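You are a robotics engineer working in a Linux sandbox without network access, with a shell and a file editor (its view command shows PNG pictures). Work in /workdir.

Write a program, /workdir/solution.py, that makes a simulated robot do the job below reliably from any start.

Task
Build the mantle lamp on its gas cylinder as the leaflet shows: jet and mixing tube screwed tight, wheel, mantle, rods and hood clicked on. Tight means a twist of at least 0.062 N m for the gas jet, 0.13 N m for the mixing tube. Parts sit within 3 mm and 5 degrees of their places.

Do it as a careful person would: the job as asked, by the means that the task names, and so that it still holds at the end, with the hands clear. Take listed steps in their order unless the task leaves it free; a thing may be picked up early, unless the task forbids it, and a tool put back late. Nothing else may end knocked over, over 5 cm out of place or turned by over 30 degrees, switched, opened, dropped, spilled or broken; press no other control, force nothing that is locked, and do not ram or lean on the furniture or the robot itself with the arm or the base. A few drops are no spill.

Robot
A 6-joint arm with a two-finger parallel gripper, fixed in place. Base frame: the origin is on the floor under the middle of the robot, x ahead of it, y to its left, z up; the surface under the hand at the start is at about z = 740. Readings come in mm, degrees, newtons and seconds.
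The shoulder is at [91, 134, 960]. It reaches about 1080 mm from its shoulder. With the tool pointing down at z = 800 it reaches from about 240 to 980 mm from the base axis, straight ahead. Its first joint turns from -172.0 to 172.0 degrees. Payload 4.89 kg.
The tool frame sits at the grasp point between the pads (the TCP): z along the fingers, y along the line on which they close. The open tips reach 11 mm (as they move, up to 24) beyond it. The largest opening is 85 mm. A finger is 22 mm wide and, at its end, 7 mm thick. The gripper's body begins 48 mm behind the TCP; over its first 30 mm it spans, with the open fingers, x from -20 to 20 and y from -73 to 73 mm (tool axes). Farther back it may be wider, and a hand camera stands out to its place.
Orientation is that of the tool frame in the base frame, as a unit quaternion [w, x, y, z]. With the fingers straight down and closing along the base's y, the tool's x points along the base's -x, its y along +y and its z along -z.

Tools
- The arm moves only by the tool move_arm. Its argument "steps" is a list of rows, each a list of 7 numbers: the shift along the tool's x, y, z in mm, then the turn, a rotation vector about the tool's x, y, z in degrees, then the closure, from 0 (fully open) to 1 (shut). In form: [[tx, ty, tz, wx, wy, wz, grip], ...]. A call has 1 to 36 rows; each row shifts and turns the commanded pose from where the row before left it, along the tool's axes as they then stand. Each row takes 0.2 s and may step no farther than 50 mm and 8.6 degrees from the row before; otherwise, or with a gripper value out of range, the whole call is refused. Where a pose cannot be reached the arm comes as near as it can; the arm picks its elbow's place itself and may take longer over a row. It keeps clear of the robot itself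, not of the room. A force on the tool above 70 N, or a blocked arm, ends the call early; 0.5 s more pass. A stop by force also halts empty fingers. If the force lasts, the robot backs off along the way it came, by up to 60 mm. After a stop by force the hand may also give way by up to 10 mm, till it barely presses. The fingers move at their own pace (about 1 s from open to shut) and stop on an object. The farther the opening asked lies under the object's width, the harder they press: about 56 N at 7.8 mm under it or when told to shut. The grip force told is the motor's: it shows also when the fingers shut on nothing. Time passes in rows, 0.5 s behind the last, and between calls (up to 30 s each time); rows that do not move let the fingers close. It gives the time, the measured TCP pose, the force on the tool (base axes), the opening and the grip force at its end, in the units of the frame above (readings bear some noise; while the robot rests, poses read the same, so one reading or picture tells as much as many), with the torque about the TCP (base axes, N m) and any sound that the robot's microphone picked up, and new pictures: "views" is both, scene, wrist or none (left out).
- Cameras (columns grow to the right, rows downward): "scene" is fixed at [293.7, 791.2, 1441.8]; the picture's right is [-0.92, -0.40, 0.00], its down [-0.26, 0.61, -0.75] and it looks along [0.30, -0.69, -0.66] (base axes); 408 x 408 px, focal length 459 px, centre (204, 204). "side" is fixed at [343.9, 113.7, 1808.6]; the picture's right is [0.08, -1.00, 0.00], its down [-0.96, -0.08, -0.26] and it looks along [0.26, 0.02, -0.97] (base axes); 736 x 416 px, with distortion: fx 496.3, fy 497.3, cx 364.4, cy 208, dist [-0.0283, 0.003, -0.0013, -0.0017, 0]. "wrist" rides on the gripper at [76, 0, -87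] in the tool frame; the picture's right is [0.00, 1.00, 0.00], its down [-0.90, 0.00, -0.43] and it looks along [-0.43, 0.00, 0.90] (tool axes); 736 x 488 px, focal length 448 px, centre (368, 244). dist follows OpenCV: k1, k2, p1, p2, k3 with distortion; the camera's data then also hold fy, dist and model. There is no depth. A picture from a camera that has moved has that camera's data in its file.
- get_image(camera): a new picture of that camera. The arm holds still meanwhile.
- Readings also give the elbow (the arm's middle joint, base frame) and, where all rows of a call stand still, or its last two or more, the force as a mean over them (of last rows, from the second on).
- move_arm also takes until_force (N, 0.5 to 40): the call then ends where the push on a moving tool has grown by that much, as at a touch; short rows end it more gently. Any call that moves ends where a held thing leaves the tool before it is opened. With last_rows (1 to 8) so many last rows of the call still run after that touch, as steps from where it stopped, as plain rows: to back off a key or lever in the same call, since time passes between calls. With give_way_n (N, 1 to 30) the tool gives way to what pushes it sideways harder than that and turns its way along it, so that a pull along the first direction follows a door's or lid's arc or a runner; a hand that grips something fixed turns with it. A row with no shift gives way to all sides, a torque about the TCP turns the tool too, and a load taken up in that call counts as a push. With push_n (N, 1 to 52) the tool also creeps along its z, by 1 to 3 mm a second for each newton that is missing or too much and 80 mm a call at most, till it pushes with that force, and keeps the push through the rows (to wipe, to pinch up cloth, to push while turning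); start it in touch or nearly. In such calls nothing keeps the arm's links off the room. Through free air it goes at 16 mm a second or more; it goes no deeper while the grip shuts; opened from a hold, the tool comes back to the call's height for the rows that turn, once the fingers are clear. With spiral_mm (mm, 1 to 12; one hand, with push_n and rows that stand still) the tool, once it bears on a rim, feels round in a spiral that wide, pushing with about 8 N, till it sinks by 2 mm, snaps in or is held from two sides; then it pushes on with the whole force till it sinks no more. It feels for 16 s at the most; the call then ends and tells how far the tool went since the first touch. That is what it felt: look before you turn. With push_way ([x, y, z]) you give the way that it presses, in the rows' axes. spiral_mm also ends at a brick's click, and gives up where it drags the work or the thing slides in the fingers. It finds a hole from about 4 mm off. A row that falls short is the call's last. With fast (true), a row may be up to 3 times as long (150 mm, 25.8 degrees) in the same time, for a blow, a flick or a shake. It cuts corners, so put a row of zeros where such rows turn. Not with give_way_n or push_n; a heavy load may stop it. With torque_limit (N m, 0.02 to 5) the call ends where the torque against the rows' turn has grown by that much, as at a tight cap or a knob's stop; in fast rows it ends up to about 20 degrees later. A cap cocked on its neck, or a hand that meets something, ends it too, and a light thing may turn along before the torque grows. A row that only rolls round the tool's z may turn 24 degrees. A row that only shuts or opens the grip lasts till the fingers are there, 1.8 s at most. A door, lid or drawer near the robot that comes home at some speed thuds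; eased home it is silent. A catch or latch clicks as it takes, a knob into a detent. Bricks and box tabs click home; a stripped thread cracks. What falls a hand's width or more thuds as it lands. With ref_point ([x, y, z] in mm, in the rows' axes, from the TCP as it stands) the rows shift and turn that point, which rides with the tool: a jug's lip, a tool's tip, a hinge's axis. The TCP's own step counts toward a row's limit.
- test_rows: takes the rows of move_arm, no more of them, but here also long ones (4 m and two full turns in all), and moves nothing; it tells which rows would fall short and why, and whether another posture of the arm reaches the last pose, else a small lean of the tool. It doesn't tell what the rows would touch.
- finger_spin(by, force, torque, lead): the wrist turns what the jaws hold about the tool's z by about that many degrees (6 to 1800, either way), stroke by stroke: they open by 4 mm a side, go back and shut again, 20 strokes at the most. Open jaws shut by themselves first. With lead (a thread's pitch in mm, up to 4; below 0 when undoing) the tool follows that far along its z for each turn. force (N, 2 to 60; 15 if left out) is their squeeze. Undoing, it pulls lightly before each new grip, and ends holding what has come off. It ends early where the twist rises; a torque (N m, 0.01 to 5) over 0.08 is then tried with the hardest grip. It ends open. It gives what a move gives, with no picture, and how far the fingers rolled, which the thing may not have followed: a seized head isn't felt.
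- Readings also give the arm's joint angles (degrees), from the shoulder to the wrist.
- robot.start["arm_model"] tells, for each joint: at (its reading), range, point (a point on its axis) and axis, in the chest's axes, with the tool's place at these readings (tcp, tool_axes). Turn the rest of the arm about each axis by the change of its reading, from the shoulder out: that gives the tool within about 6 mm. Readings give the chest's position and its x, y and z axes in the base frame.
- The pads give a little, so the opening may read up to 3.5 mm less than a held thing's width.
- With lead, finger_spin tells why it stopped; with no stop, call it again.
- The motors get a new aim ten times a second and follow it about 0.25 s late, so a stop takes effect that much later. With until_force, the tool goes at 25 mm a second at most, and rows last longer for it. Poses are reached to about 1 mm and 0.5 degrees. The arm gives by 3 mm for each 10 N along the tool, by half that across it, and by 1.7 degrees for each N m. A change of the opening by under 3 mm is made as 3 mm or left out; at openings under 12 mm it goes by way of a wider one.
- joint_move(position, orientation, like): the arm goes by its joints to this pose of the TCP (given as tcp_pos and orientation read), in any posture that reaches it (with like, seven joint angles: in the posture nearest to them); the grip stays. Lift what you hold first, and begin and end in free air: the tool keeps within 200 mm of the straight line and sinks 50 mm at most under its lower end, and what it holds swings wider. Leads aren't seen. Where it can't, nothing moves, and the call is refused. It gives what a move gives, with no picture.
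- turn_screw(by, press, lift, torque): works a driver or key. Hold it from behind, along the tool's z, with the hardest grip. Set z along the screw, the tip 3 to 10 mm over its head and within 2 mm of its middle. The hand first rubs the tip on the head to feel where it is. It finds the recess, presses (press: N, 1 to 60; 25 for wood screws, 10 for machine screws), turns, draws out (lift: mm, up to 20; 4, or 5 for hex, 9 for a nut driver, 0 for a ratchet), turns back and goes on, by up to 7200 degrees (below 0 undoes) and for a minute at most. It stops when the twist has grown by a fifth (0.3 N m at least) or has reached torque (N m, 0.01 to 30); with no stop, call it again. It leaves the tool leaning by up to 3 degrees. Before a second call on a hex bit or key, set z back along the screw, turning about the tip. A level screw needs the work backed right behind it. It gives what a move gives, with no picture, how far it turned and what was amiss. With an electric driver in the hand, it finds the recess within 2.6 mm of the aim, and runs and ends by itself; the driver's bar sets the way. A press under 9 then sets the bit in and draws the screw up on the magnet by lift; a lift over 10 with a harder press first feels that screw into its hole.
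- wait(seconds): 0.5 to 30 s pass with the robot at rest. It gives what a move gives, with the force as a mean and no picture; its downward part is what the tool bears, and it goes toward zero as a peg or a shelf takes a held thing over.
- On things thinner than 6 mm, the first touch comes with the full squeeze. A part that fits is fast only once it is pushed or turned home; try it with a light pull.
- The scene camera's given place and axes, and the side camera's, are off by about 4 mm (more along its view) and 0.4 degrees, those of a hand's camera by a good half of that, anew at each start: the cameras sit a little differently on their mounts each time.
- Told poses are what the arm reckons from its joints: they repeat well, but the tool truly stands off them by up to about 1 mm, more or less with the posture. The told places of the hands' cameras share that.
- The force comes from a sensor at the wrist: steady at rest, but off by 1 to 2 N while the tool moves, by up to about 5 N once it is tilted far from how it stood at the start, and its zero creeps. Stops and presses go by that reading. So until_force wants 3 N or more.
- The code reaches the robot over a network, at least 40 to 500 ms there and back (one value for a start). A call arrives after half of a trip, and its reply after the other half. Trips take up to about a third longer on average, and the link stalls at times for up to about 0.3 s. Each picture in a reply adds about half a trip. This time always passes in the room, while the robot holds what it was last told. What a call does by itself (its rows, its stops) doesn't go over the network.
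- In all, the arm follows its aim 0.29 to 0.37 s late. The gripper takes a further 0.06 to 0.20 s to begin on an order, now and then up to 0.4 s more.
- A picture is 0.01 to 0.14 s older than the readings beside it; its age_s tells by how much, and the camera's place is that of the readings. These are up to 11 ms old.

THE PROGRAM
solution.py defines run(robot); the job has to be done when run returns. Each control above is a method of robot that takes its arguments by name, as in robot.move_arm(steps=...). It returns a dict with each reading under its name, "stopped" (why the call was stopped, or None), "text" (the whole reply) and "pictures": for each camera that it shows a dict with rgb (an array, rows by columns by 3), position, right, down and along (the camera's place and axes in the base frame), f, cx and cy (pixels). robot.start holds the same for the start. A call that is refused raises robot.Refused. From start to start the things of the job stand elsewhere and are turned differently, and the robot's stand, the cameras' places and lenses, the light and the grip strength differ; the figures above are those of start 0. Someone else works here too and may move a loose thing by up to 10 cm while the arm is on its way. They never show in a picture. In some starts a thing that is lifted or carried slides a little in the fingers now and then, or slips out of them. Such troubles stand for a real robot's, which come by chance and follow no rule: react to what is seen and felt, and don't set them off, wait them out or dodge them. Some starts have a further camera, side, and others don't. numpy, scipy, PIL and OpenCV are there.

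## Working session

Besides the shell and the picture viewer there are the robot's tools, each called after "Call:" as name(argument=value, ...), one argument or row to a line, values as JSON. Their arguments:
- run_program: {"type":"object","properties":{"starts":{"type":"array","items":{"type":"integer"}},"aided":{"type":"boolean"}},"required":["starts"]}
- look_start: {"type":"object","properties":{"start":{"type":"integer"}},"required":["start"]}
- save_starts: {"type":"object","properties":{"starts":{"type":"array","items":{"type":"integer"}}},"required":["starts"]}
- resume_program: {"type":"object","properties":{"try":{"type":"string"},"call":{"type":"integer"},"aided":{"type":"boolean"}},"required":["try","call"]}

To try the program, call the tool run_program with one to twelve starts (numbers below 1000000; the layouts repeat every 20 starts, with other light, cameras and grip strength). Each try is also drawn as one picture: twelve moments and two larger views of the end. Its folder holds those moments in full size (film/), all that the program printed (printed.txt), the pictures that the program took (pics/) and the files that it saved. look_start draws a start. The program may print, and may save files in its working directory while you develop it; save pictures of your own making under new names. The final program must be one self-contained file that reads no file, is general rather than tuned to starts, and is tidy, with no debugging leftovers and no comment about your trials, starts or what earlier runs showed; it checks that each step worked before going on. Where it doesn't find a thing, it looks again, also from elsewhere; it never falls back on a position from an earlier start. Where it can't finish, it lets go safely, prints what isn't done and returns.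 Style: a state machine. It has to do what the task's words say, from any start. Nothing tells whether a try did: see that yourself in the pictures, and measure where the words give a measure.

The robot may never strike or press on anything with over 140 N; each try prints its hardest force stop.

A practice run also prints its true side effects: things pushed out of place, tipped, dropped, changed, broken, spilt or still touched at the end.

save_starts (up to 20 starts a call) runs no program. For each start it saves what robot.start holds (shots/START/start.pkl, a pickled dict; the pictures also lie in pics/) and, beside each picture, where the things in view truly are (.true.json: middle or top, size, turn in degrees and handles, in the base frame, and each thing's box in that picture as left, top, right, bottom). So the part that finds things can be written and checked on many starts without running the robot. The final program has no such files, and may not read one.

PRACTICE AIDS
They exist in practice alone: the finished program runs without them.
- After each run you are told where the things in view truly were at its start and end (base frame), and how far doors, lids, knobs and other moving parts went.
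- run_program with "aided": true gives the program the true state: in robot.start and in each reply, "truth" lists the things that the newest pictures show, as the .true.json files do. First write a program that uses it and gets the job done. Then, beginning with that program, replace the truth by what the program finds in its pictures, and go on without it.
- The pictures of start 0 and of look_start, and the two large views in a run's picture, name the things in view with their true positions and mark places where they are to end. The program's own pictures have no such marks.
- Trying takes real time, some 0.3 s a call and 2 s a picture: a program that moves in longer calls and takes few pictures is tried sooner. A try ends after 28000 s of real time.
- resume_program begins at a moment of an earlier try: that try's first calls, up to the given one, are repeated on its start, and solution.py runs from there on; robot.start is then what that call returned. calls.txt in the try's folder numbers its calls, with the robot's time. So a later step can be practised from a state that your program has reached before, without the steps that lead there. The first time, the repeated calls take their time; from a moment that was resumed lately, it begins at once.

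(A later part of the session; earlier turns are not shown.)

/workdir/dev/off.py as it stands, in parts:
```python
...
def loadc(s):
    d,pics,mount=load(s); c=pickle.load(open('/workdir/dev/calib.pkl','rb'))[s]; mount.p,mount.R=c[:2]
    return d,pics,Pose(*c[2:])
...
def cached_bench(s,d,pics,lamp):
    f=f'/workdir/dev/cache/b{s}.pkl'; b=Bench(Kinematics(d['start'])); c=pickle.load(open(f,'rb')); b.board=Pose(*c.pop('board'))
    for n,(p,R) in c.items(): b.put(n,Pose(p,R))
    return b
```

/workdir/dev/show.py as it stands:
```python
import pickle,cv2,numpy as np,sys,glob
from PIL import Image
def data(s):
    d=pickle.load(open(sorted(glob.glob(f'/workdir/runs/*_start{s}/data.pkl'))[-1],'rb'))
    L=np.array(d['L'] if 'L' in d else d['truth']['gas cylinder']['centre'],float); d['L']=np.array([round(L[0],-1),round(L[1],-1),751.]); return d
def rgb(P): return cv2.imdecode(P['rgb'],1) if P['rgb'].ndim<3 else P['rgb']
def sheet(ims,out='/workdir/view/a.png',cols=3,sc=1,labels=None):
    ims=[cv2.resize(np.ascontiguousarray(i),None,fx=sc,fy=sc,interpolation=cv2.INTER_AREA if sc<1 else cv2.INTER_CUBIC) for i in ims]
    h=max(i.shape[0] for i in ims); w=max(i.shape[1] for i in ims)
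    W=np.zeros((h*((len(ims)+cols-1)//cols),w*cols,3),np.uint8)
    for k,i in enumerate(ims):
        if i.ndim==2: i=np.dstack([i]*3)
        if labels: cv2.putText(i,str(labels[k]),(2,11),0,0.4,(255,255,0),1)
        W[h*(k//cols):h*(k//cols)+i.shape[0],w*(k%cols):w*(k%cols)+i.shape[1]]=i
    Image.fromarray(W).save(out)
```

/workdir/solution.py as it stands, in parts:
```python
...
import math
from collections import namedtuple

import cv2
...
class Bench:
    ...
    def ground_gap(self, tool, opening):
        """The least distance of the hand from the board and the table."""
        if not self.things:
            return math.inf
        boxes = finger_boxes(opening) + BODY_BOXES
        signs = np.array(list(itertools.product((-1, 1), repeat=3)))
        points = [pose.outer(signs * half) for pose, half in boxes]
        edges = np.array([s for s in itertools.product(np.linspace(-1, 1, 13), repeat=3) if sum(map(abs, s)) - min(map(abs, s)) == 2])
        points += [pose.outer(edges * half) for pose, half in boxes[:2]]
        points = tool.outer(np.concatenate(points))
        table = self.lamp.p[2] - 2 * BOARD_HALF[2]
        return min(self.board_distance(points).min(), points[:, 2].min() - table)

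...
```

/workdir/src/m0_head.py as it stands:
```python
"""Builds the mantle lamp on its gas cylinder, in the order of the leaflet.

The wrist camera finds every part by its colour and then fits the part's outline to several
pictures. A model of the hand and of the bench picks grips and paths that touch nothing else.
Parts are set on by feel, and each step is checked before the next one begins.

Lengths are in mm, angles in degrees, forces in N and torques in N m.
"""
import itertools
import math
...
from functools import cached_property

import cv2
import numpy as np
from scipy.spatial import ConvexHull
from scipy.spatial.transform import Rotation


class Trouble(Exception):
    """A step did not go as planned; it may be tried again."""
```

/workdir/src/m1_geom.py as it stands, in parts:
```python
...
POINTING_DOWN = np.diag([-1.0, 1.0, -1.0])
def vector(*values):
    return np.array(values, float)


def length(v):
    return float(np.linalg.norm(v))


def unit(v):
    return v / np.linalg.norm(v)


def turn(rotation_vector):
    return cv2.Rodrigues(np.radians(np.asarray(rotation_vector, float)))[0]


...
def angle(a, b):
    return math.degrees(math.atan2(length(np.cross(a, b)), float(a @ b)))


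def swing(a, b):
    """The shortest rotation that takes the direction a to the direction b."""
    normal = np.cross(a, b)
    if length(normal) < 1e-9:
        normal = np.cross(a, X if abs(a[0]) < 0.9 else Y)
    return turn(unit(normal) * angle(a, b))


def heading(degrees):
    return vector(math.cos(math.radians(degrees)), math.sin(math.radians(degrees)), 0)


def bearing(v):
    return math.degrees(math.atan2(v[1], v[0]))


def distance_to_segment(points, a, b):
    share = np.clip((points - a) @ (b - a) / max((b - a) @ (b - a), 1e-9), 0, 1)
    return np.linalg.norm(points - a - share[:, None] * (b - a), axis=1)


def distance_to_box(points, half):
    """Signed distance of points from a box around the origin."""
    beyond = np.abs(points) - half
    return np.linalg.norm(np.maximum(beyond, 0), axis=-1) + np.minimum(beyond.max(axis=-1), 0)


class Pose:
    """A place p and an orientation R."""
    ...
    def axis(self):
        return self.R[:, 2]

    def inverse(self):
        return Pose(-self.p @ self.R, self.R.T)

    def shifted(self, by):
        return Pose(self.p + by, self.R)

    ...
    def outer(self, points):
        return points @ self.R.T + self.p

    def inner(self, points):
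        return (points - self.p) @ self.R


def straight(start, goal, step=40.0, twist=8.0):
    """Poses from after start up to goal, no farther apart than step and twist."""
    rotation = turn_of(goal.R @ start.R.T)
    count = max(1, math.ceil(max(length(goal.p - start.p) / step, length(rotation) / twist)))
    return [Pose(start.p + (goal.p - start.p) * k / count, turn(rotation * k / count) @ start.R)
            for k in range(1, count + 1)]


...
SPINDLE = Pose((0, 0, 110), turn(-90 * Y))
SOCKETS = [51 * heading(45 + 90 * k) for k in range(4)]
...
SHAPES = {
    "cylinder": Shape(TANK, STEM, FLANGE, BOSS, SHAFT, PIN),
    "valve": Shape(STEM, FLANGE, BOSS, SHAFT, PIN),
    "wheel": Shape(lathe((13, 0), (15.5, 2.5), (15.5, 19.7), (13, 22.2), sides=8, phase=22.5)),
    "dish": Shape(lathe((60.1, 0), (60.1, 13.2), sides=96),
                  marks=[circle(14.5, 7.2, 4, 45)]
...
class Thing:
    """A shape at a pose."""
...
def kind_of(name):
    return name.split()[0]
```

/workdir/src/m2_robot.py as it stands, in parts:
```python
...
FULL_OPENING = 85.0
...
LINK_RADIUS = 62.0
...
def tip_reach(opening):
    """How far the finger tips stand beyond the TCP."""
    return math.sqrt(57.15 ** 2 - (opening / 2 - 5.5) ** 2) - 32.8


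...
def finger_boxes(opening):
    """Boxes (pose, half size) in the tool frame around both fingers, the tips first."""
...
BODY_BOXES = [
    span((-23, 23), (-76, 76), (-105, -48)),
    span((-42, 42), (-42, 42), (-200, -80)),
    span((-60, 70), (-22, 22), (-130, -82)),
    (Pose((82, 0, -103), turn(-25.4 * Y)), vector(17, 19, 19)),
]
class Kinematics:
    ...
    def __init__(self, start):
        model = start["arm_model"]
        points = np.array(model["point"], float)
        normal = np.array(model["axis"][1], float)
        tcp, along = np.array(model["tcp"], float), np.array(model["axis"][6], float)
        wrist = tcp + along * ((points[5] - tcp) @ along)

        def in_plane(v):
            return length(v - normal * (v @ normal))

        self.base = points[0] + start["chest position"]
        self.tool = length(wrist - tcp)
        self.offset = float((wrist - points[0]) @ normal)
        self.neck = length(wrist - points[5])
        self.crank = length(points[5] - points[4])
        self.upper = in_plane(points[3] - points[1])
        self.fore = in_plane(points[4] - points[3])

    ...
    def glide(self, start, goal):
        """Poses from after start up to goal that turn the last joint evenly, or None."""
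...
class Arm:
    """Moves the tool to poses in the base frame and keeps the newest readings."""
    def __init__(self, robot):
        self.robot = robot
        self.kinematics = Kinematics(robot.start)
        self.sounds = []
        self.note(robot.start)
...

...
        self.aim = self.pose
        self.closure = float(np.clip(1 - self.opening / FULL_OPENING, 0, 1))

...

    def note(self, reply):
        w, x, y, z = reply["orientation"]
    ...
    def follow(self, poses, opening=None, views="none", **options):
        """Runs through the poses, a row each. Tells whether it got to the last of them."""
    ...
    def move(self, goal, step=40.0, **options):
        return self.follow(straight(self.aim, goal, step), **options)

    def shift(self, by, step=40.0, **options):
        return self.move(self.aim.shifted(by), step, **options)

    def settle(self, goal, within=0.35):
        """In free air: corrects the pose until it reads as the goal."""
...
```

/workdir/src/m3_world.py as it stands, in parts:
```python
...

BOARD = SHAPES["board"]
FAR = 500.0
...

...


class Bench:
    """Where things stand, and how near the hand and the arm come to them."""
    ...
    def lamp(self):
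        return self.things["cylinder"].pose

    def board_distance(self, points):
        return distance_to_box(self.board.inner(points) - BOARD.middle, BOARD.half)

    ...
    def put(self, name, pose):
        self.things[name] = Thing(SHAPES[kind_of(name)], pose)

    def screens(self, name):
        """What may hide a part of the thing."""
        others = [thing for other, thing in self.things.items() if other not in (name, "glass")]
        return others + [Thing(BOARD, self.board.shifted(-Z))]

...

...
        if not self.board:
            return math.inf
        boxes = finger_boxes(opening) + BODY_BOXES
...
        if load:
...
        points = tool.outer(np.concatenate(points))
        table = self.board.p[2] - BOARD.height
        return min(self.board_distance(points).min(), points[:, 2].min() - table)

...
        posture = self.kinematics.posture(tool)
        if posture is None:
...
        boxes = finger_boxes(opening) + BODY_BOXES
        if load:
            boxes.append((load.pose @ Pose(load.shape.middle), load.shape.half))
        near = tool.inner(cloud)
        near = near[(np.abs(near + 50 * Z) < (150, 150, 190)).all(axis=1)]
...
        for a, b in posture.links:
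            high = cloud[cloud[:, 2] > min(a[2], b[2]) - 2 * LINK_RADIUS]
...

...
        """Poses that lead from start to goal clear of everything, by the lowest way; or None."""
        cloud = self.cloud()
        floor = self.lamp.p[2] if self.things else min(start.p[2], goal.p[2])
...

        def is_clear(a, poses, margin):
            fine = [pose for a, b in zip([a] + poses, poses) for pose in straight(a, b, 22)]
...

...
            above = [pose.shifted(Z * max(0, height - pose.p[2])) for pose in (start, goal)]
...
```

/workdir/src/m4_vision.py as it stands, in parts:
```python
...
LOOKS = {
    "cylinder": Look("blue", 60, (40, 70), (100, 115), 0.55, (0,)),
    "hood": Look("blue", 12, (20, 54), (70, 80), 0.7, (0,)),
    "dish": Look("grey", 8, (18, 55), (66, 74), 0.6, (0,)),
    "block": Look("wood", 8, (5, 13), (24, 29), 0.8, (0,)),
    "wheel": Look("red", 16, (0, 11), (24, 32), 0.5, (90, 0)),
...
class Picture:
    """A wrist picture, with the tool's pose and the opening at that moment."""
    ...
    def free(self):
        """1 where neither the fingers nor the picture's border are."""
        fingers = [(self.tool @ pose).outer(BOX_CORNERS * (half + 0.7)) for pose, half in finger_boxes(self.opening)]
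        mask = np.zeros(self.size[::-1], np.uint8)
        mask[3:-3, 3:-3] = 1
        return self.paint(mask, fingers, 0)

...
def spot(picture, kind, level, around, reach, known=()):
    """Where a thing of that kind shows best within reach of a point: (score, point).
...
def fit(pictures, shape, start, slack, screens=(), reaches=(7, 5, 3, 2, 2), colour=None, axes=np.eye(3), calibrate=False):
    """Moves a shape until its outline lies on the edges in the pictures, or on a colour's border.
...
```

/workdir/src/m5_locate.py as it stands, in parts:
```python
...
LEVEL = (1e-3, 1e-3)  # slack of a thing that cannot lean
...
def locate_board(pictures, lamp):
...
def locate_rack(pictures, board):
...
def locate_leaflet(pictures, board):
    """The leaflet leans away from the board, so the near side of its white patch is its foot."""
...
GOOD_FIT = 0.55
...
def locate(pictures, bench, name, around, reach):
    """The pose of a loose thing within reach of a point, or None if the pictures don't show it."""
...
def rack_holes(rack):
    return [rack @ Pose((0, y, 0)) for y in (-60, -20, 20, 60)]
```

```bash
cd /workdir && python3 - <<'EOF'
p='src/m3_world.py'; s=open(p).read()
a=s.index("    def ground_gap(")
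s=s[:a]+'''    def ground_gap(self, tool, opening, load=None):
        """The least distance of the hand and its load from the board and the table."""
        if not self.board:
            return math.inf
        boxes = finger_boxes(opening) + BODY_BOXES
        points = [pose.outer(BOX_CORNERS * half) for pose, half in boxes]
        points += [pose.outer(BOX_EDGES * half) for pose, half in boxes[:2]]
        if load:
            points.append(load.skin)
        points = tool.outer(np.concatenate(points))
        table = self.board.p[2] - BOARD.height
        return min(self.board_distance(points).min(), points[:, 2].min() - table)

    def gaps(self, tool, opening, cloud, load=None):
        """The least distances from the cloud: of the finger tips, and of the other moving parts."""
        posture = self.kinematics.posture(tool)
        if posture is None:
            return Gaps(-math.inf, -math.inf)
        boxes = finger_boxes(opening) + BODY_BOXES
        if load:
            boxes.append((load.pose @ Pose(load.shape.middle), load.shape.half))
        near = tool.inner(cloud)
        near = near[(np.abs(near + 50 * Z) < (150, 150, 190)).all(axis=1)]
        gaps = [distance_to_box(pose.inner(near), half).min(initial=FAR) for pose, half in boxes]
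        for a, b in posture.links:
            high = cloud[cloud[:, 2] > min(a[2], b[2]) - 2 * LINK_RADIUS]
            gaps.append(distance_to_segment(high, a, b).min(initial=FAR) - LINK_RADIUS)
        return Gaps(min(gaps[:4]), min(gaps[4:]))

    def route(self, start, goal, opening, load=None, headroom=20):
        """Poses that lead from start to goal clear of everything, by the lowest way; or None."""
        cloud = self.cloud()
        floor = self.lamp.p[2] if self.things else min(start.p[2], goal.p[2])
        end_gaps = [min(self.gaps(pose, opening, cloud, load)) for pose in (start, goal)]

        def is_clear(a, poses, margin):
            fine = [pose for a, b in zip([a] + poses, poses) for pose in straight(a, b, 22)]
            return all(min(self.gaps(pose, opening, cloud, load)) >= margin for pose in fine)

        for height in floor + np.arange(60, 460, 20):
            above = [pose.shifted(Z * max(0, height - pose.p[2])) for pose in (start, goal)]
            across = self.kinematics.glide(*above)
            if across is None or min(self.ground_gap(pose, opening, load) for pose in above + across) < headroom:
                continue
            if not is_clear(above[0], above[:1] + across, 18):
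                continue
            rise, sink = straight(start, above[0]), straight(above[1], goal)
            if is_clear(above[1], sink, min(6, end_gaps[1] - 2)):
                rise = rise + rise[-1:] if above[0].p[2] > start.p[2] else []
                sink = across[-1:] + sink if above[1].p[2] > goal.p[2] else []
                return rise + across + sink
        return None

    def is_in_sight(self, eye, name, point):
        """Whether nothing else stands between the eye and a thing at that point."""
        room = min(length(SHAPES[kind_of(name)].half[:2]), 14) + 3
        near_end = point + unit(eye - point) * 2 * room
        return distance_to_segment(self.cloud(without=(name,)), near_end, eye).min() > room


'''
s=s.replace('''BOARD = SHAPES["board"]
''','''BOARD = SHAPES["board"]
FAR = 500.0
BOX_CORNERS = np.array(list(itertools.product((-1, 1), repeat=3)))
BOX_EDGES = np.array([s for s in itertools.product(np.linspace(-1, 1, 13), repeat=3) if sorted(np.abs(s))[1] == 1])

Gaps = namedtuple("Gaps", "tips rest")
''')
open(p,'w').write(s)
p='src/m4_vision.py'; s=open(p).read()
s=s.replace('''        signs = np.array(list(itertools.product((-1, 1), repeat=3)))
        fingers = [(self.tool @ pose).outer(signs * (half + 0.7))''','''        fingers = [(self.tool @ pose).outer(BOX_CORNERS * (half + 0.7))''')
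open(p,'w').write(s)
p='src/m0_head.py'; s=open(p).read()
s=s.replace("from collections import namedtuple\n","from collections import Counter, namedtuple\nfrom enum import Enum, auto\n")
open(p,'w').write(s)
p='src/m5_locate.py'; s=open(p).read()
open(p,'w').write(s+"\n\n")
EOF
cat > src/m6_plan.py <<'EOF'
# ---------------------------------------------------------------------------------------------
# The steps of the leaflet, and how each part is held
# ---------------------------------------------------------------------------------------------

# slant: of the tool against the part's axis. along, sink, aside: where the middle of the finger
# tips lies, up the axis, beyond it and beside it. width: of the part there. opening: to approach it.
Grip = namedtuple("Grip", "slant along sink aside width opening")
GRIPS = {
    "wheel": [Grip(90, 11.1, 11.0, 0, 28.6, 45)],
    "dish": [Grip(0, 5.2, 0, 0, 76.5, 85)],
    "ring": [Grip(0, 1.6, 0, 0, 31.8, 46)],
    "jet": [Grip(45, 4.2, -3.5, 0, 11.5, 22), Grip(60, 5.7, -1.2, 0, 11.5, 22), Grip(90, 17, 4.2, 0, 11.5, 20),
            Grip(0, 8.5, 0, 0, 11.5, 22)],
    "tube": [Grip(0, 5, 0, 0, 25.7, 40), Grip(53, 23.6, 0.2, 0, 17.9, 34), Grip(75, 26, 3.2, 0, 17.9, 34),
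             Grip(90, 27, 5.5, 0, 17.9, 34)],
    "sleeve": [Grip(0, 2, 0, 0, 24.6, 38), Grip(45, 3, 2, 0, 24.6, 38), Grip(90, 12, 8, 0, 24.6, 38)],
    "mantle": [Grip(60, 2.5, 4.5, 0, 24.9, 42), Grip(48, -1.2, 0.6, 0, 24.9, 42), Grip(90, 6, 6, 0, 24.9, 42)],
    "rod": [Grip(0, 66, 0, 0, 6.9, 20), Grip(90, 55, 2.4, 0, 6.9, 20)],
    "glass": [Grip(0, 72, 0, 40.3, 4.0, 18)],
    "hood": [Grip(0, 24.5, 0, 0, 19.8, 36)],
}

# seat: the part's height over the mat in the finished lamp. travel: how far it goes on from where
# it first meets the lamp. click: the hardest push for a part that clicks. torque, turning: the twist
# for a part that is screwed, and the grip to give it.
Step = namedtuple("Step", "name seat travel click torque turning", defaults=(0, 0, None))
STEPS = [
    Step("wheel", 70.1, 12, click=45),
    Step("dish", 122, 28),
    Step("ring", 129.2, 21),
    Step("jet", 142.2, 8, torque=0.11, turning=Grip(0, 9.3, 0, 0, 11.5, 22)),
    Step("tube", 139.1, 23, torque=0.22, turning=Grip(0, 5.9, 0, 0, 25.7, 36)),
    Step("sleeve", 152.5, 31),
    Step("mantle", 175.2, 8, click=48),
    *(Step(f"rod {k}", 126, 10, click=48) for k in range(4)),
    Step("glass", 126, 97),
    Step("hood", 215, 8, click=62),
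]
THREAD_LENGTH, THREAD_PITCH = 3.0, 1.0
APPROACH = 55.0
HOVER = 9.0


def seat_of(step, bench):
    """The part's pose in the finished lamp."""
    if step.name == "wheel":
        return bench.lamp @ SPINDLE @ Pose(step.seat * Z)
    if kind_of(step.name) == "rod":
        socket = bench.things["dish"].pose.outer(SOCKETS[int(step.name[-1])])
        return Pose((*socket[:2], bench.lamp.p[2] + step.seat))
    return bench.lamp @ Pose(step.seat * Z)


def tool_on_part(grip, roll, side):
    """The tool's pose in the part's frame; side tells on which side the camera is."""
    along = vector(math.sin(math.radians(grip.slant)), 0, -math.cos(math.radians(grip.slant)))
    tips = vector(grip.sink, grip.aside, grip.along)
    axes = np.c_[np.cross(side * Y, along), side * Y, along]
    return Pose(R=turn(roll * Z)) @ Pose(tips - along * tip_reach(grip.width), axes)


def backed_off(tool, by):
    return tool.shifted(-by * tool.axis)


def strain(bench, tool, gaps):
    """How awkward a pose is: a wrist rolled far, little room."""
    return (bench.kinematics.posture(tool).roll / 150) ** 2 + max(0, 8 - gaps.tips) / 4 + max(0, 20 - gaps.rest) / 6


def least_gaps(bench, poses, opening, cloud):
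    return Gaps(*np.min([bench.gaps(pose, opening, cloud) for pose in poses], axis=0))


def pick_strain(bench, name, tool, grip):
    """The strain of taking a part with the tool at that pose, or None if there is no room."""
    if tool.axis[2] > -0.45 or min(bench.ground_gap(tool, w) for w in (grip.width, grip.opening)) < 0.6:
        return None
    way = [backed_off(tool, by) for by in np.linspace(0, APPROACH, 5)] + [tool.shifted(Z * by) for by in (25, 50, 100)]
    if min(bench.ground_gap(pose, grip.opening) for pose in way) < 0.6:
        return None
    gaps = least_gaps(bench, way, grip.opening, bench.cloud(without=(name,)))
    if gaps.tips < 2.5 or gaps.rest < 6:
        return None
    return strain(bench, tool, gaps) + 6 * abs(tool.R[2, 1]) * (grip.slant > 0)


def plan_placing(bench, step, held, opening):
    """(strain, tool's pose) with the held part in its seat, turned to leave the most room; or None."""
    seat, cloud = seat_of(step, bench), bench.cloud(without=(step.name,))
    options = []
    for roll in range(0, 360, 90 if step.name == "dish" else 15):
        part = Pose(seat.p, swing(Z, seat.axis) @ turn(roll * Z)) if step.name == "wheel" else seat @ Pose(R=turn(roll * Z))
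        tool = part @ held.inverse()
        way = [tool.shifted(seat.axis * by) for by in np.linspace(THREAD_LENGTH * bool(step.torque), step.travel + HOVER, 3)]
        way += [backed_off(way[0], by) for by in (25, APPROACH)] + [way[-1].shifted(60 * Z)]
        if all(map(bench.kinematics.posture, way)):
            gaps = least_gaps(bench, way, opening, cloud)
            if gaps.tips > 0 and gaps.rest > 3:
                options.append((strain(bench, tool, gaps) + angle(tool.axis, -Z) / 30, tool))
    return min(options, key=lambda option: option[0], default=None)


def plan_picking(bench, step):
    """(grip, tool's pose in the part's frame) that serves to take the part and to set it on; or None."""
    kind, part = kind_of(step.name), bench.things[step.name].pose
    rolls = np.arange(0, 360, 90) if kind == "dish" else np.arange(0, 360, 15)
    if angle(part.axis, Z) > 5 and kind != "dish":
        rolls = rolls + bearing(-part.R[2])
    options = []
    for rank, grip in enumerate(GRIPS[kind]):
        for side in (1, -1):
            picks = [(pick_strain(bench, step.name, part @ tool, grip), tool)
                     for tool in (tool_on_part(grip, roll, side) for roll in rolls)]
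            picks = [pick for pick in picks if pick[0] is not None]
            placing = picks and plan_placing(bench, step, picks[0][1].inverse(), grip.opening)
            if placing:
                options += [(cost + placing[0] + rank, grip, tool) for cost, tool in picks]
    return min(options, key=lambda option: option[0])[1:] if options else None


def plan_shifting(bench, name):
    """(grip, tool's pose in the part's frame) that merely serves to lift the part out of a tight place."""
    thing = bench.things[name]
    options = []
    for yaw in bearing(thing.pose.axis) + np.arange(0, 360, 10):
        axes = turn(yaw * Z) @ POINTING_DOWN
        corners = (thing.pose.outer(thing.shape.corners) - thing.middle) @ axes
        width = np.ptp(corners[:, 1])
        skew = abs((yaw - bearing(thing.pose.axis) + 45) % 90 - 45)
        for room, off, lift in itertools.product((9, 6), (0, 4, -4, 7, -7), (0, 3)):
            grip = Grip(0, 0, 0, 0, width, width + room)
            if grip.opening > FULL_OPENING:
                continue
            tips = vector(off, corners[:, 1].mean(), corners[:, 2].max() - 1.2 - lift)
            tool = Pose(thing.middle + axes @ (tips - Z * tip_reach(min(width, 40))), axes)
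            cost = pick_strain(bench, name, tool, grip)
            if cost is not None:
                options.append((cost + skew / 8 + abs(off) / 3 + lift / 2 + (9 - room) / 3, grip, thing.pose.inverse() @ tool))
    return min(options, key=lambda option: option[0])[1:] if options else None


def free_spot(bench, name):
    """A place on the mat with room all round, near the thing and handy for the arm."""
    thing, cloud = bench.things[name], bench.cloud(without=(name,))[::3, :2]
    spots = [bench.board.outer(vector(x, y, 0)) for x in range(-120, 121, 20) for y in range(-330, 331, 20)]

    def merit(spot_):
        room = np.linalg.norm(cloud - spot_[:2], axis=1).min() - thing.radius
        return min(room, 80) - 0.08 * length(spot_ - thing.middle) - 0.1 * abs(length(spot_[:2]) - 620)

    return max(spots, key=merit)


EOF
cat > src/m7_hand.py <<'EOF'
# ---------------------------------------------------------------------------------------------
# Skills: looking, taking, setting on
# ---------------------------------------------------------------------------------------------

TALLEST_PART = 104.0  # the empty hand travels and looks from above this


def stance(yaw, pitch=0):
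    """The tool pointing down, pitched away from its camera and turned about the vertical."""
    return turn(yaw * Z) @ turn(-pitch * Y) @ POINTING_DOWN


class Hand:
    """The gripper and its camera."""

    def __init__(self, arm, bench):
        self.arm, self.bench = arm, bench
        data = arm.reply["pictures"]["wrist"]
        axes = np.c_[data["right"], data["down"], data["along"]]
        self.mount = Pose((data["position"] - arm.pose.p) @ axes)
        self.camera = arm.pose.inverse() @ Pose(data["position"], axes)
        self.mat_colour = None
        self.load = None
        self.held_width = None

    # Travelling and looking

    def go(self, goal, opening=None, views="none"):
        """Travels to a pose through free air."""
        arm = self.arm
        arm.aim = arm.pose
        width = arm.opening if opening is None else opening
        route = self.bench.route(arm.pose, goal, width, self.load, 20 if self.load else TALLEST_PART)
        if route is None:
            raise Trouble("there is no clear way for the arm")
        if not arm.follow(route + [goal], opening, views):
            self.check_load()
            raise Trouble("the arm was stopped on its way")

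    def picture(self):
        """A picture from where the hand is."""
        arm = self.arm
        if "wrist" not in arm.reply.get("pictures", {}):
            arm.follow([arm.aim], views="wrist")
        picture = Picture(arm.reply["pictures"]["wrist"], arm.pose, arm.opening, self.mount, self.mat_colour)
        self.mat_colour = picture.mat_colour
        return picture

    def photograph(self, pose):
        self.go(pose, FULL_OPENING, views="wrist")
        return self.picture()

    def viewpoint(self, target, distance, axes, across=0.0, down=-0.1):
        """The tool's pose that shows the target at that place in the picture; None if there is no room."""
        eye = target - distance * (axes @ self.camera.R @ unit(vector(across, down, 1)))
        tool = Pose(eye - axes @ self.camera.p, axes)
        if min(self.bench.gaps(tool, FULL_OPENING, self.bench.cloud())) < 20:
            return None
        return tool if self.bench.ground_gap(tool, FULL_OPENING) > TALLEST_PART else None

    def stereo(self, target, distance, name=None, pitches=(0, 15, -15, 30), yaw=0):
        """Two pictures of a target from well apart; with a name, where nothing hides that thing."""
        sights, pictures = [], []
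        for farther, pitch, turned, across in itertools.product(
                (0, 30, 70, 140), pitches, (0, 45, -45, 90, -90, 135, -135), (-0.42, 0.42)):
            tool = self.viewpoint(target, distance + farther, stance(yaw + turned, pitch), across)
            if tool is None:
                continue
            eye = tool.outer(self.camera.p)
            if any(angle(eye - target, sight) < 35 for sight in sights):
                continue
            if name is None or self.bench.is_in_sight(eye, name, target):
                sights.append(eye - target)
                pictures.append(self.photograph(tool))
                if len(pictures) == 2:
                    break
        if not pictures:
            raise Trouble("there is no place to look from")
        return pictures

    # Taking

    def aim_at(self, name, on_part, opening):
        """Goes to the start of the approach and looks once more. Gives the tool's pose on the part."""
        thing = self.bench.things[name]
        self.go(backed_off(thing.pose @ on_part, APPROACH), opening, views="wrist")
        picture = self.picture()
        sight = swing(Z, unit(thing.middle - picture.eye.p))
        found = fit([picture], thing.shape, thing.pose, (3, 3, 0.02, 0.02, 0.02, 0.02), self.bench.screens(name),
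                    (8, 5, 3, 2, 2), axes=sight)
        if found.score < 0.4 or length(found.pose.p - thing.pose.p) > 3:
            raise Trouble(f"the {name} is no longer where it was")
        lift = Z * (thing.pose.p - found.pose.p)[2]
        return (found.pose @ on_part).shifted(lift), found.pose

    def approach(self, tool):
        """Brings the open fingers gently round a part."""
        arm = self.arm
        arm.settle(backed_off(tool, APPROACH))
        goal = Pose(arm.aim.p + tool.p - arm.pose.p, tool.R)
        if not arm.move(goal, step=5, until_force=6):
            arm.move(backed_off(tool, APPROACH))
            raise Trouble("the fingers met something on their way in")
        arm.settle(tool)

    def take(self, name, grip, on_part, tolerance=2.5):
        """Grips a part and lifts it."""
        arm = self.arm
        tool, part = self.aim_at(name, on_part, grip.opening)
        self.approach(tool)
        held = arm.pose.inverse() @ part
        arm.grip(0)
        if not grip.width - tolerance - 1.5 < arm.opening < grip.width + tolerance:
            self.release(grip.opening)
            raise Trouble(f"the fingers did not close on the {name} as they should")
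        nominal = on_part.inverse()
        held = Pose((held.p[0], nominal.p[1], held.p[2]), nominal.R)
        self.load, self.held_width = Thing(self.bench.things.pop(name).shape, held), arm.opening
        self.reference = self.picture()
        arm.shift(40 * Z, step=10)
        self.check_load()

    def check_load(self):
        if self.load and self.arm.opening < self.held_width - 3:
            self.load = None
            raise Trouble("the part slipped out of the fingers")

    def release(self, opening):
        """Takes the pressure off, opens, and draws the fingers clear."""
        arm = self.arm
        arm.move(arm.pose)
        arm.grip(opening)
        self.load = None
        arm.move(backed_off(arm.aim, APPROACH), step=12)

    # Setting on

    def height(self, seat):
        """How far the held part is from its seat, along the seat's axis."""
        return float(seat.inner(self.arm.pose.outer(self.load.pose.p))[2])

    def lower(self, seat, below=4.0):
        """Moves the part toward its seat until it meets something."""
        arm = self.arm
        if self.height(seat) > 45:
            arm.shift(-seat.axis * (self.height(seat) - 20), step=4, until_force=4)
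            if arm.reply["stopped"]:
                return
        arm.shift(-seat.axis * (self.height(seat) + below), step=2, until_force=4)

    def feel(self, seat):
        """Feels round for the opening that the part has missed."""
        arm = self.arm
        way = (-seat.axis @ arm.aim.R).tolist()
        arm.follow([arm.aim] * 3, push_n=8, spiral_mm=4, push_way=way)
        arm.aim = arm.pose

    def press(self, seat, limit, idle):
        """Pushes harder step by step, giving way sideways, until a click is heard."""
        arm = self.arm
        while not arm.has_heard("snap", "click") and (arm.force - idle) @ seat.axis < limit and self.height(seat) > -6:
            push = arm.force - idle
            sideways = push - seat.axis * (push @ seat.axis)
            if not arm.shift(0.1 * sideways - 2 * seat.axis):
                break
        return arm.has_heard("snap", "click")

    def screw(self, torque):
        """Turns what stands between the fingers until it is that tight. Gives the turn made."""
        arm = self.arm
        start = arm.pose.p
        for _ in range(3):
            arm.note(arm.robot.finger_spin(by=1440, force=15, torque=torque, lead=THREAD_PITCH))
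            arm.resume()
            if arm.reply["stopped"] or length(arm.pose.p - start) > THREAD_LENGTH + 1:
                break
        return "rose to the torque" in str(arm.reply["stopped"])


EOF
cat > src/m8_job.py <<'EOF'
# ---------------------------------------------------------------------------------------------
# The job as a state machine
# ---------------------------------------------------------------------------------------------

class State(Enum):
    FIND_LAMP = auto()
    SURVEY = auto()
    FIND_PART = auto()
    SHIFT_PART = auto()
    PICK = auto()
    SET_ON = auto()
    TIGHTEN = auto()
    CHECK = auto()
    RECOVER = auto()
    GIVE_UP = auto()
    LEAVE = auto()
    DONE = auto()


# (yaw, pitch, distance, place in the picture): views of the valve that also calibrate the camera
VALVE_VIEWS = [(0, 0, 280, 0, -0.1), (0, 25, 170, 0.3, 0), (0, -22, 200, -0.3, -0.2), (80, 15, 170, 0, 0),
               (150, -15, 170, 0.2, 0), (60, -10, 260, -0.4, -0.2), (-70, 15, 170, 0, 0), (-120, -15, 170, -0.2, -0.2)]
SURVEY_SPOTS = [(-170, -280), (-170, 0), (-170, 280), (50, 280), (50, 0), (50, -280)]
BENCH_REACH = (240, 470)
MOST_TRIES = 7


class Job:
    """Each state is a method that does its work and names the next state."""

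    def __init__(self, robot):
        self.arm = Arm(robot)
        self.bench = Bench(self.arm.kinematics)
        self.hand = Hand(self.arm, self.bench)
        self.steps = list(STEPS)
        self.plan = None
        self.troubles = Counter()

    def run(self):
        state = State.FIND_LAMP
        while state is not State.DONE:
            try:
                state = getattr(self, state.name.lower())()
            except (Trouble, self.arm.robot.Refused) as trouble:
                state = self.after_trouble(state, trouble)

    def after_trouble(self, state, trouble):
        print(f"{self.step.name}: {trouble}")
        self.troubles[self.step.name] += 1
        if state in (State.GIVE_UP, State.LEAVE):
            return State.DONE
        return State.GIVE_UP if self.troubles[self.step.name] >= MOST_TRIES else State.RECOVER

    @property
    def step(self):
        return self.steps[0] if self.steps else STEPS[-1]

    @property
    def loose(self):
        """The names of the things that lie about."""
        waiting = [step.name for step in self.steps]
        return [name for name in LOOKS if name in waiting or name == "block"]

    def find_lamp(self):
        hand, bench = self.hand, self.bench
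        start = self.arm.robot.start["tcp_pos"]
        mat = self.arm.robot.start["chest position"][2] - MAT_UNDER_CHEST
        for sideways in (130, 380, -120):
            over = hand.photograph(Pose((480, sideways, start[2] + 100), stance(0)))
            score, point = spot(over, "cylinder", mat, vector(700, sideways, 0), (350, 500))
            if score >= LOOKS["cylinder"].least:
                break
        else:
            raise Trouble("the gas cylinder was not found")
        bench.put("cylinder", Pose((*point[:2], mat)))
        views = []
        for yaw, pitch, distance, across, down in VALVE_VIEWS:
            valve = bench.lamp.outer(vector(-15, 0, 125))
            poses = (hand.viewpoint(valve, distance + farther, stance(yaw, pitch), across, down) for farther in (0, 40, 80, 130))
            pose = next(filter(None, poses), None)
            if pose:
                views.append(hand.photograph(pose))
            if len(views) == 1 and pose:
                bench.put("cylinder", fit([over] + views, SHAPES["cylinder"], bench.lamp, (30, 30, 30, *LEVEL, 10),
                                          reaches=(20, 14, 8, 5, 3)).pose)
        found = fit(views, SHAPES["valve"], bench.lamp, (10, 10, 10, *LEVEL, 5), reaches=(16, 12, 8, 5, 3, 2, 2), calibrate=True)
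        if found.score < GOOD_FIT:
            raise Trouble("the valve was not seen clearly")
        bench.put("cylinder", found.pose)
        return State.SURVEY

    def survey(self):
        hand, bench = self.hand, self.bench
        again = self.troubles[self.step.name]
        pictures = []
        for x, y in SURVEY_SPOTS:
            target = bench.lamp.outer(vector(x, y, 0)) + 40 * bool(again) * heading(130 * again)
            poses = (hand.viewpoint(target, 400, stance(0, pitch), 0, -0.2) for pitch in (-14, 0, 10, 20))
            pose = next(filter(None, poses), None)
            if pose:
                pictures.append(hand.photograph(pose))
        if "rack" not in bench.things:
            bench.board = locate_board(pictures, bench.lamp)
            leaflet = locate_leaflet(pictures, bench.board)
            if leaflet:
                bench.put("leaflet", leaflet)
            bench.put("rack", locate_rack(pictures, bench.board))
            for k, hole in enumerate(rack_holes(bench.things["rack"].pose)):
                bench.put(f"rod {k}", hole)
        for name in self.loose:
            bench.things.pop(name, None)
        for name in self.loose:
            pose = locate(pictures, bench, name, bench.board.p, BENCH_REACH)
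            if pose:
                bench.put(name, pose)
        if self.step.name not in bench.things:
            raise Trouble(f"the {self.step.name} was not found")
        return State.FIND_PART

    def find_part(self):
        hand, bench, name = self.hand, self.bench, self.step.name
        if name not in bench.things:
            return State.SURVEY
        thing = bench.things[name]
        pictures = hand.stereo(thing.middle, 215 + 0.5 * thing.radius, name)
        if kind_of(name) == "rod":
            found = fit(pictures, thing.shape, thing.pose, (3, 3, 0.3, 1, 1, 1e-3), bench.screens(name), (5, 4, 3, 2, 2))
            pose = found.pose if found.score >= GOOD_FIT else None
        else:
            pose = locate(pictures, bench, name, thing.middle, 125)
        if pose is None:
            del bench.things[name]
            raise Trouble(f"the {name} is no longer where it was")
        bench.put(name, pose)
        if length(bench.things[name].middle - thing.middle) > 30:
            return State.FIND_PART
        self.plan = plan_picking(bench, self.step)
        return State.PICK if self.plan else State.SHIFT_PART

    def shift_part(self):
        arm, hand, bench, name = self.arm, self.hand, self.bench, self.step.name
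        plan = plan_shifting(bench, name)
        if plan is None:
            raise Trouble(f"there is no room to take the {name}")
        target = free_spot(bench, name)
        hand.take(name, *plan, tolerance=9)
        self.put_down(target, plan[0].opening + 6)
        return State.FIND_PART

    def put_down(self, target, opening):
        arm, hand, bench = self.arm, self.hand, self.bench
        load = hand.load
        lowest = arm.pose.outer(load.skin)[:, 2].min()
        middle = arm.pose.outer(load.middle)
        hand.go(arm.pose.shifted(target - vector(*middle[:2], lowest - 12)))
        hand.check_load()
        arm.shift(-25 * Z, step=2, until_force=3)
        bench.put(self.step.name, arm.pose @ load.pose)
        hand.release(opening)

    def pick(self):
        self.hand.take(self.step.name, *self.plan)
        return State.SET_ON

    def set_on(self):
        arm, hand, bench, step = self.arm, self.hand, self.bench, self.step
        grip = self.plan[0]
        placing = plan_placing(bench, step, hand.load.pose, grip.opening)
        if placing is None:
            raise Trouble(f"there is no room to set the {step.name} on")
        seat, tool = seat_of(step, bench), placing[1]
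        hover = tool.shifted(seat.axis * (step.travel + HOVER))
        hand.go(hover)
        hand.check_load()
        arm.settle(hover)
        self.hover_picture = hand.picture()
        idle = arm.force
        arm.sounds.clear()
        rest = THREAD_LENGTH if step.torque else 0.0
        hand.lower(seat)
        if hand.height(seat) > rest + (4.5 if step.click else 2.5):
            hand.feel(seat)
        hand.check_load()
        if hand.height(seat) > rest + (4.5 if step.click else 2.5):
            raise Trouble(f"the {step.name} does not go on")
        if step.click and not hand.press(seat, step.click, idle):
            raise Trouble(f"the {step.name} does not click")
        bench.put(step.name, Pose(seat.p + rest * seat.axis, (arm.pose @ hand.load.pose).R))
        hand.release(grip.opening)
        return State.TIGHTEN if step.torque else State.CHECK

    def tighten(self):
        arm, hand, bench, step = self.arm, self.hand, self.bench, self.step
        seat = seat_of(step, bench)
        start = Pose(seat.p + THREAD_LENGTH * Z, turn(180 * Z))
        tool = start @ tool_on_part(step.turning, 180, 1)
        hand.go(backed_off(tool, APPROACH), step.turning.opening)
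        hand.approach(tool)
        tight = hand.screw(step.torque)
        hand.release(step.turning.opening)
        if not tight:
            raise Trouble(f"the {step.name} did not get tight")
        bench.put(step.name, seat)
        return State.CHECK

    def check(self):
        hand, bench, step = self.hand, self.bench, self.step
        thing = bench.things[step.name]
        pictures = hand.stereo(thing.middle, 170 + thing.radius, pitches=(15, 0, 30))
        found = fit(pictures, thing.shape, thing.pose, (3, 3, 3, 5, 5, 5), bench.screens(step.name), (6, 4, 3, 2, 2))
        self.checked = found, pictures
        if step.name == "dish":
            bench.put(step.name, found.pose)
        self.steps.pop(0)
        return State.FIND_PART if self.steps else State.LEAVE

    def recover(self):
        arm, hand, bench = self.arm, self.hand, self.bench
        if hand.load:
            arm.aim = arm.pose
            arm.shift(Z * 40)
            bench.put(self.step.name, arm.pose @ hand.load.pose)
            target = free_spot(bench, self.step.name)
            del bench.things[self.step.name]
            self.put_down(target, 60)
        return State.FIND_PART if "rack" in bench.things else State.FIND_LAMP

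    def give_up(self):
        print("Not done: " + ", ".join(step.name for step in self.steps))
        return State.LEAVE

    def leave(self):
        self.hand.go(Pose(self.bench.lamp.outer(vector(-220, 0, 350)), stance(0)), FULL_OPENING)
        return State.DONE


def run(robot):
    Job(robot).run()
EOF
python3 - <<'EOF'
p='/workdir/src/m2_robot.py'; s=open(p).read()
s=s.replace('''        self.aim = self.pose
        self.closure = float(np.clip(1 - self.opening / FULL_OPENING, 0, 1))

    def note(''','''        self.resume()

    def resume(self):
        """Takes the pose and the opening as they are for the ones commanded."""
        self.aim = self.pose
        self.closure = float(np.clip(1 - self.opening / FULL_OPENING, 0, 1))

    def has_heard(self, *words):
        return any(word in sound for word in words for sound in self.sounds)

    def note(''')
open(p,'w').write(s)
p='/workdir/src/m8_job.py'; s=open(p).read()
s=s.replace('mat = self.arm.robot.start["chest position"][2] - MAT_UNDER_CHEST','mat = MAT_HEIGHT').replace("MOST_TRIES = 7","MAT_HEIGHT = 751.0  # roughly; the cylinder's fit tells it\nMOST_TRIES = 7")
open(p,'w').write(s)
EOF
cd dev && python3 - <<'EOF'
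from show import *
for s in range(0,20,2):
    d=data(s)['start']; print(s,d['tcp_pos'],d['chest position'])
EOF
```

```text
0 [573.6, 20.0, 1049.0] [-0.0, -0.0, 959.9]
2 [315.2, 384.5, 1067.4] [-0.3, 0.0, 960.0]
4 [408.2, 198.8, 1055.7] [0.1, -0.2, 960.1]
6 [558.9, 310.9, 1110.0] [0.1, -0.1, 960.1]
8 [441.3, 319.3, 1110.2] [0.0, 0.0, 959.9]
10 [560.3, 10.3, 1114.9] [-0.1, -0.0, 960.1]
12 [375.3, 306.2, 1095.5] [0.1, -0.0, 959.9]
14 [487.4, 372.0, 1086.5] [0.1, -0.0, 959.8]
16 [342.4, 439.0, 1084.2] [-0.0, -0.1, 960.0]
18 [449.4, -79.6, 1062.5] [0.0, 0.1, 960.1]
```

```bash
cd /workdir && python3 - <<'EOF'
p='/workdir/src/m8_job.py'; s=open(p).read()
s=s.replace('''        start = self.arm.robot.start["tcp_pos"]
        mat = MAT_HEIGHT
''','''        mat = TABLE_HEIGHT + BOARD.height
''').replace("Pose((480, sideways, start[2] + 100), stance(0))","Pose((480, sideways, mat + 400), stance(0))").replace("MAT_HEIGHT = 751.0  # roughly; the cylinder's fit tells it","TABLE_HEIGHT = 740.0  # roughly; the fit of the cylinder tells it better")
open(p,'w').write(s)
EOF
ls runs | tail -3; ls runs/017_start19 runs/017_start19/pics | head -24; head -8 runs/017_start19/calls.txt | cut -c1-200; du -sh runs; df -h /workdir | tail -1; cat runs/017_start19/pics/$(ls runs/017_start19/pics | grep json | sed -n 5p)
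```

```text
017_start16
017_start17
017_start19
runs/017_start19:
calls.txt
data.pkl
film
film.png
pics
printed.txt
solution.py

runs/017_start19/pics:
000_scene.json
000_scene.png
000_side.json
000_side.png
000_wrist.json
000_wrist.png
001_wrist.json
001_wrist.png
002_wrist.json
002_wrist.png
004_wrist.json
004_wrist.png
005_wrist.json
005_wrist.png
1 3.3 s move_arm
2 6.4 s move_arm
3 9.1 s move_arm
4 11.8 s move_arm
5 13.9 s move_arm
6 16.6 s move_arm
7 19.5 s move_arm
8 22.4 s move_arm
1.2G	runs
/dev/vda        252G  2.7G   79G   4% /
{"position": [569.8, -159.8, 1151.4], "right": [-0.0036, 1.0, -0.0047], "down": [0.979, 0.0045, 0.2042], "along": [0.2041, -0.0038, -0.979], "f": 447.8, "cx": 368.0, "cy": 244.0, "age_s": 0.045}
```

```bash
cd /workdir/dev && cat > trace.py <<'EOF'


# ======================= development trace (not part of the final program) =======================
import pickle, base64, traceback
np.set_printoptions(suppress=True,linewidth=200,precision=1)
NAMES={'gas jet':'jet','mixing tube':'tube','lamp mantle':'mantle','air sleeve':'sleeve','spacer ring':'ring','lamp dish':'dish','lamp glass':'glass','lamp hood':'hood','valve wheel':'wheel','guard rod':'rod','gas cylinder':'cylinder'}
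STD={'stopped','text','time','tcp_pos','orientation','wrist_force','moment','gripper_width','grip_force','joint angles','elbow',"joints allow a turn about the tool's z of",'chest position','chest axes','truth','pictures','mean force','stopped in row'}
EV=[]; LOG=open('log.txt','w'); RESUME=None; HOOK=None
def log(*a): print(*a,file=LOG,flush=True)
class Spy:
    def __init__(s,r): s._r=r; s.start=r.start; s.Refused=r.Refused; s.n=0
    def __getattr__(s,name):
        f=getattr(s._r,name)
        def call(**k):
            r=f(**k); s.n+=1
            extra=[x[:170] for x in r['text'].split('\n') if x.split(':')[0] not in STD and not x.startswith(('mean force','stopped in row','truth','{','[',' '))]
            o={a:b for a,b in k.items() if a not in('steps','views','push_way')}
            log(f"  {s.n} t{r['time']:.0f} {name[:4]}{len(k.get('steps',()))} {o or ''} p{np.array(r['tcp_pos'])} F{np.array(r['wrist_force'])} w{r['gripper_width']}",'PIC' if r.get('pictures') else '',('STOP '+r['stopped'][:150]) if r['stopped'] else '',*extra)
            return r
        return call
def P2(p): return (p.p.copy(),p.R.copy())
def snapshot(job):
    b,h=job.bench,job.hand
    return dict(things={n:P2(t.pose) for n,t in b.things.items()},board=b.board and P2(b.board),mount=P2(h.mount),camera=P2(h.camera),mat=h.mat_colour,steps=[s.name for s in job.steps],
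                load=h.load and P2(h.load.pose),held_width=h.held_width,plan=job.plan and (tuple(job.plan[0]),P2(job.plan[1])),aim=P2(job.arm.aim),closure=job.arm.closure,
                extra={k:v for k,v in job.__dict__.items() if isinstance(v,(int,float,str,set,Counter))})
def restore(job,s):
    b,h=job.bench,job.hand
    for n,p in s['things'].items(): b.put(n,Pose(*p))
    b.board=Pose(*s['board']); h.mount=Pose(*s['mount']); h.camera=Pose(*s['camera']); h.mat_colour=s['mat']; job.steps=[t for t in STEPS if t.name in s['steps']]
    h.load=s['load'] and Thing(SHAPES[kind_of(job.step.name)],Pose(*s['load'])); h.held_width=s['held_width']; job.plan=s['plan'] and (Grip(*s['plan'][0]),Pose(*s['plan'][1]))
    job.arm.aim=Pose(*s['aim']); job.arm.closure=s['closure']
def run(robot):
    spy=Spy(robot)
    if RESUME:
        R=pickle.loads(base64.b64decode(RESUME)); now=robot.start; spy.start=dict(R['start'],pictures={'wrist':R['wrist']}); job=Job(spy); job.arm.note(now); restore(job,R['snap']); spy.n=R['n']
    else:
        job=Job(spy); EV.append(dict(kind='start',start={k:v for k,v in robot.start.items() if k not in('pictures','truth')},wrist={k:v for k,v in robot.start['pictures']['wrist'].items() if k!='rgb'}))
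    cur=[None]; pic0=Hand.picture
    def picture(self):
        p=pic0(self); import sys
        tr=[dict(t,name=NAMES.get(t['name'],t['name'])) for t in self.arm.reply.get('truth') or []]
        EV.append(dict(kind='pic',n=spy.n,state=cur[0],step=job.step.name,by=sys._getframe(1).f_code.co_name,tool=P2(p.tool),opening=p.opening,truth=tr,snap=snapshot(job)))
        mine=[t for t in tr if t['name']==kind_of(job.step.name)]
        if mine and (self.load or job.step.name in job.bench.things):
            m=self.arm.pose.outer(self.load.middle) if self.load else job.bench.things[job.step.name].middle
            t=min(mine,key=lambda t:length(np.array(t['centre'])-m)); log('    truth',t['centre'],'tilt',t['tilt'],'yaw',t['yaw'],'truth-belief',np.array(t['centre'])-m)
        return p
    Hand.picture=picture
    for st in State:
        if st is State.DONE: continue
        def wrap(f,st=st):
            def g():
                cur[0]=st.name; log(f'{st.name} {job.step.name} (call {spy.n})',(tuple(job.plan[0])[0],np.round(job.plan[1].R[:,0],1)) if st is State.PICK else '')
                EV.append(dict(kind='state',n=spy.n,state=st.name,step=job.step.name,snap=snapshot(job)))
                try: return f()
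                except Trouble as e: log('TROUBLE',e); raise
                finally:
                    if st is State.CHECK and hasattr(job,'checked'):
                        c=job.checked; log('    check',c)
            return g
        setattr(job,st.name.lower(),wrap(getattr(job,st.name.lower())))
    try:
        if HOOK: HOOK(job)
        elif RESUME: job.run(State[R['state']])
        else: job.run()
    except Exception: print(traceback.format_exc()[-900:]); log(traceback.format_exc())
    finally:
        pickle.dump(EV,open('events.pkl','wb')); print('t',job.arm.reply['time'],'calls',spy.n,'left',len(job.steps))
EOF
cat > build.py <<'EOF'
#!/usr/bin/env python3
"""build.py [final | resume RUNDIR CALL] [hook file]"""
import sys,glob,pickle,base64
src=''.join(open(f).read() for f in sorted(glob.glob('/workdir/src/m*.py'))); a=sys.argv[1:]
if a[:1]!=['final']:
    src+=open('/workdir/dev/trace.py').read()
    if a[:1]==['resume']:
        ev=pickle.load(open(f'/workdir/runs/{a[1]}/events.pkl','rb')); e=[e for e in ev if e['kind']=='state' and e['n']==int(a[2])][0]
        st=[e for e in ev if e['kind']=='start'][0]
        src+='\nRESUME=%r\n'%base64.b64encode(pickle.dumps(dict(start=st['start'],wrist=st['wrist'],snap=e['snap'],n=e['n'],state=e['state']))); print(e['state'],e['step']); a=a[3:]
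    if a: src+=open(a[0]).read()
compile(src,'solution.py','exec'); open('/workdir/solution.py','w').write(src); print(len(src.split('\n')),'lines')
EOF
chmod +x build.py; cd .. ; python3 - <<'EOF'
p='/workdir/src/m8_job.py'; s=open(p).read()
s=s.replace('''    def run(self):
        state = State.FIND_LAMP
''','''    def run(self, state=State.FIND_LAMP):
''').replace("self.checked = found, pictures","self.checked = round(found.score,2), found.pose.outer(thing.shape.middle) - thing.middle, round(angle(found.pose.axis, thing.pose.axis),1)")
open(p,'w').write(s)
EOF
cd dev; cat > p1.py <<'EOF'
from off import *
import sys
for s in (map(int,sys.argv[1:]) if sys.argv[1:] else range(20)):
    d,pics,lamp=loadc(s); b=cached_bench(s,d,pics,lamp); msg=''; T=0
    for step in STEPS:
        n=step.name; ps=[pics[n+str(k)] for k in (0,1) if n+str(k) in pics]
        if ps: b.put(n,locate(ps,b,n,b.things[n].middle,45))
        t=time.time(); pl=plan_picking(b,step); T=max(T,time.time()-t)
        if pl is None:
            sh=plan_shifting(b,n); msg+=f' {n}:SHIFT({sh and np.round(sh[0][4:],1)})'; held=None
        else:
            tool=plan_placing(b,step,pl[1].inverse(),pl[0].opening)
            if n in('jet','tube','mantle','sleeve'): msg+=f" {n}:{pl[0].slant}{'^' if pl[1].R[2,0]>0.1 else ''}/{bearing(tool[1].axis):.0f}/{tool[0]:.1f}"
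        b.put(n,seat_of(step,b))
    print(s,msg,round(T,1))
EOF
python3 p1.py
```

```text
0  wheel:SHIFT([22.2 31.2]) ring:SHIFT(None) jet:SHIFT([19.5 28.5]) tube:53/0/1.8 sleeve:0/153/1.1 mantle:60/0/2.0 1.5
1  wheel:SHIFT([22.2 31.2]) ring:SHIFT(None) jet:60^/105/4.0 tube:0/-58/0.0 sleeve:0/-58/1.1 mantle:60^/105/2.1 rod 0:SHIFT(None) rod 3:SHIFT(None) glass:SHIFT(None) hood:SHIFT(None) 2.6
2  wheel:SHIFT([22.2 31.2]) ring:SHIFT([31.8 40.8]) jet:90^/120/5.9 tube:SHIFT([25.7 34.7]) sleeve:SHIFT([24.6 33.6]) mantle:60/15/2.0 1.2
3  wheel:SHIFT([22.2 31.2]) dish:SHIFT(None) ring:SHIFT([31.8 40.8]) jet:45/-10/2.7 tube:0/-137/0.0 sleeve:0/-137/1.1 mantle:SHIFT([44.4 53.4]) 3.3
4  wheel:SHIFT([22.2 31.2]) ring:SHIFT([31.8 40.8]) jet:SHIFT([20. 29.]) tube:SHIFT(None) sleeve:0/60/1.1 mantle:90/-30/3.6 1.8
5  wheel:SHIFT([22.2 31.2]) ring:SHIFT(None) jet:SHIFT([14.7 20.7]) tube:SHIFT(None) sleeve:0/98/1.1 mantle:60/0/2.0 1.3Traceback (most recent call last):
  File "/workdir/dev/p1.py", line 7, in <module>
    if ps: b.put(n,locate(ps,b,n,b.things[n].middle,45))
           ~~~~~^^^^^^^^^^^^^^^^^^^^^^^^^^^^^^^^^^^^^^^^
  File "<string>", line 441, in put
  File "<string>", line 224, in __init__
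AttributeError: 'NoneType' object has no attribute 'outer'
```

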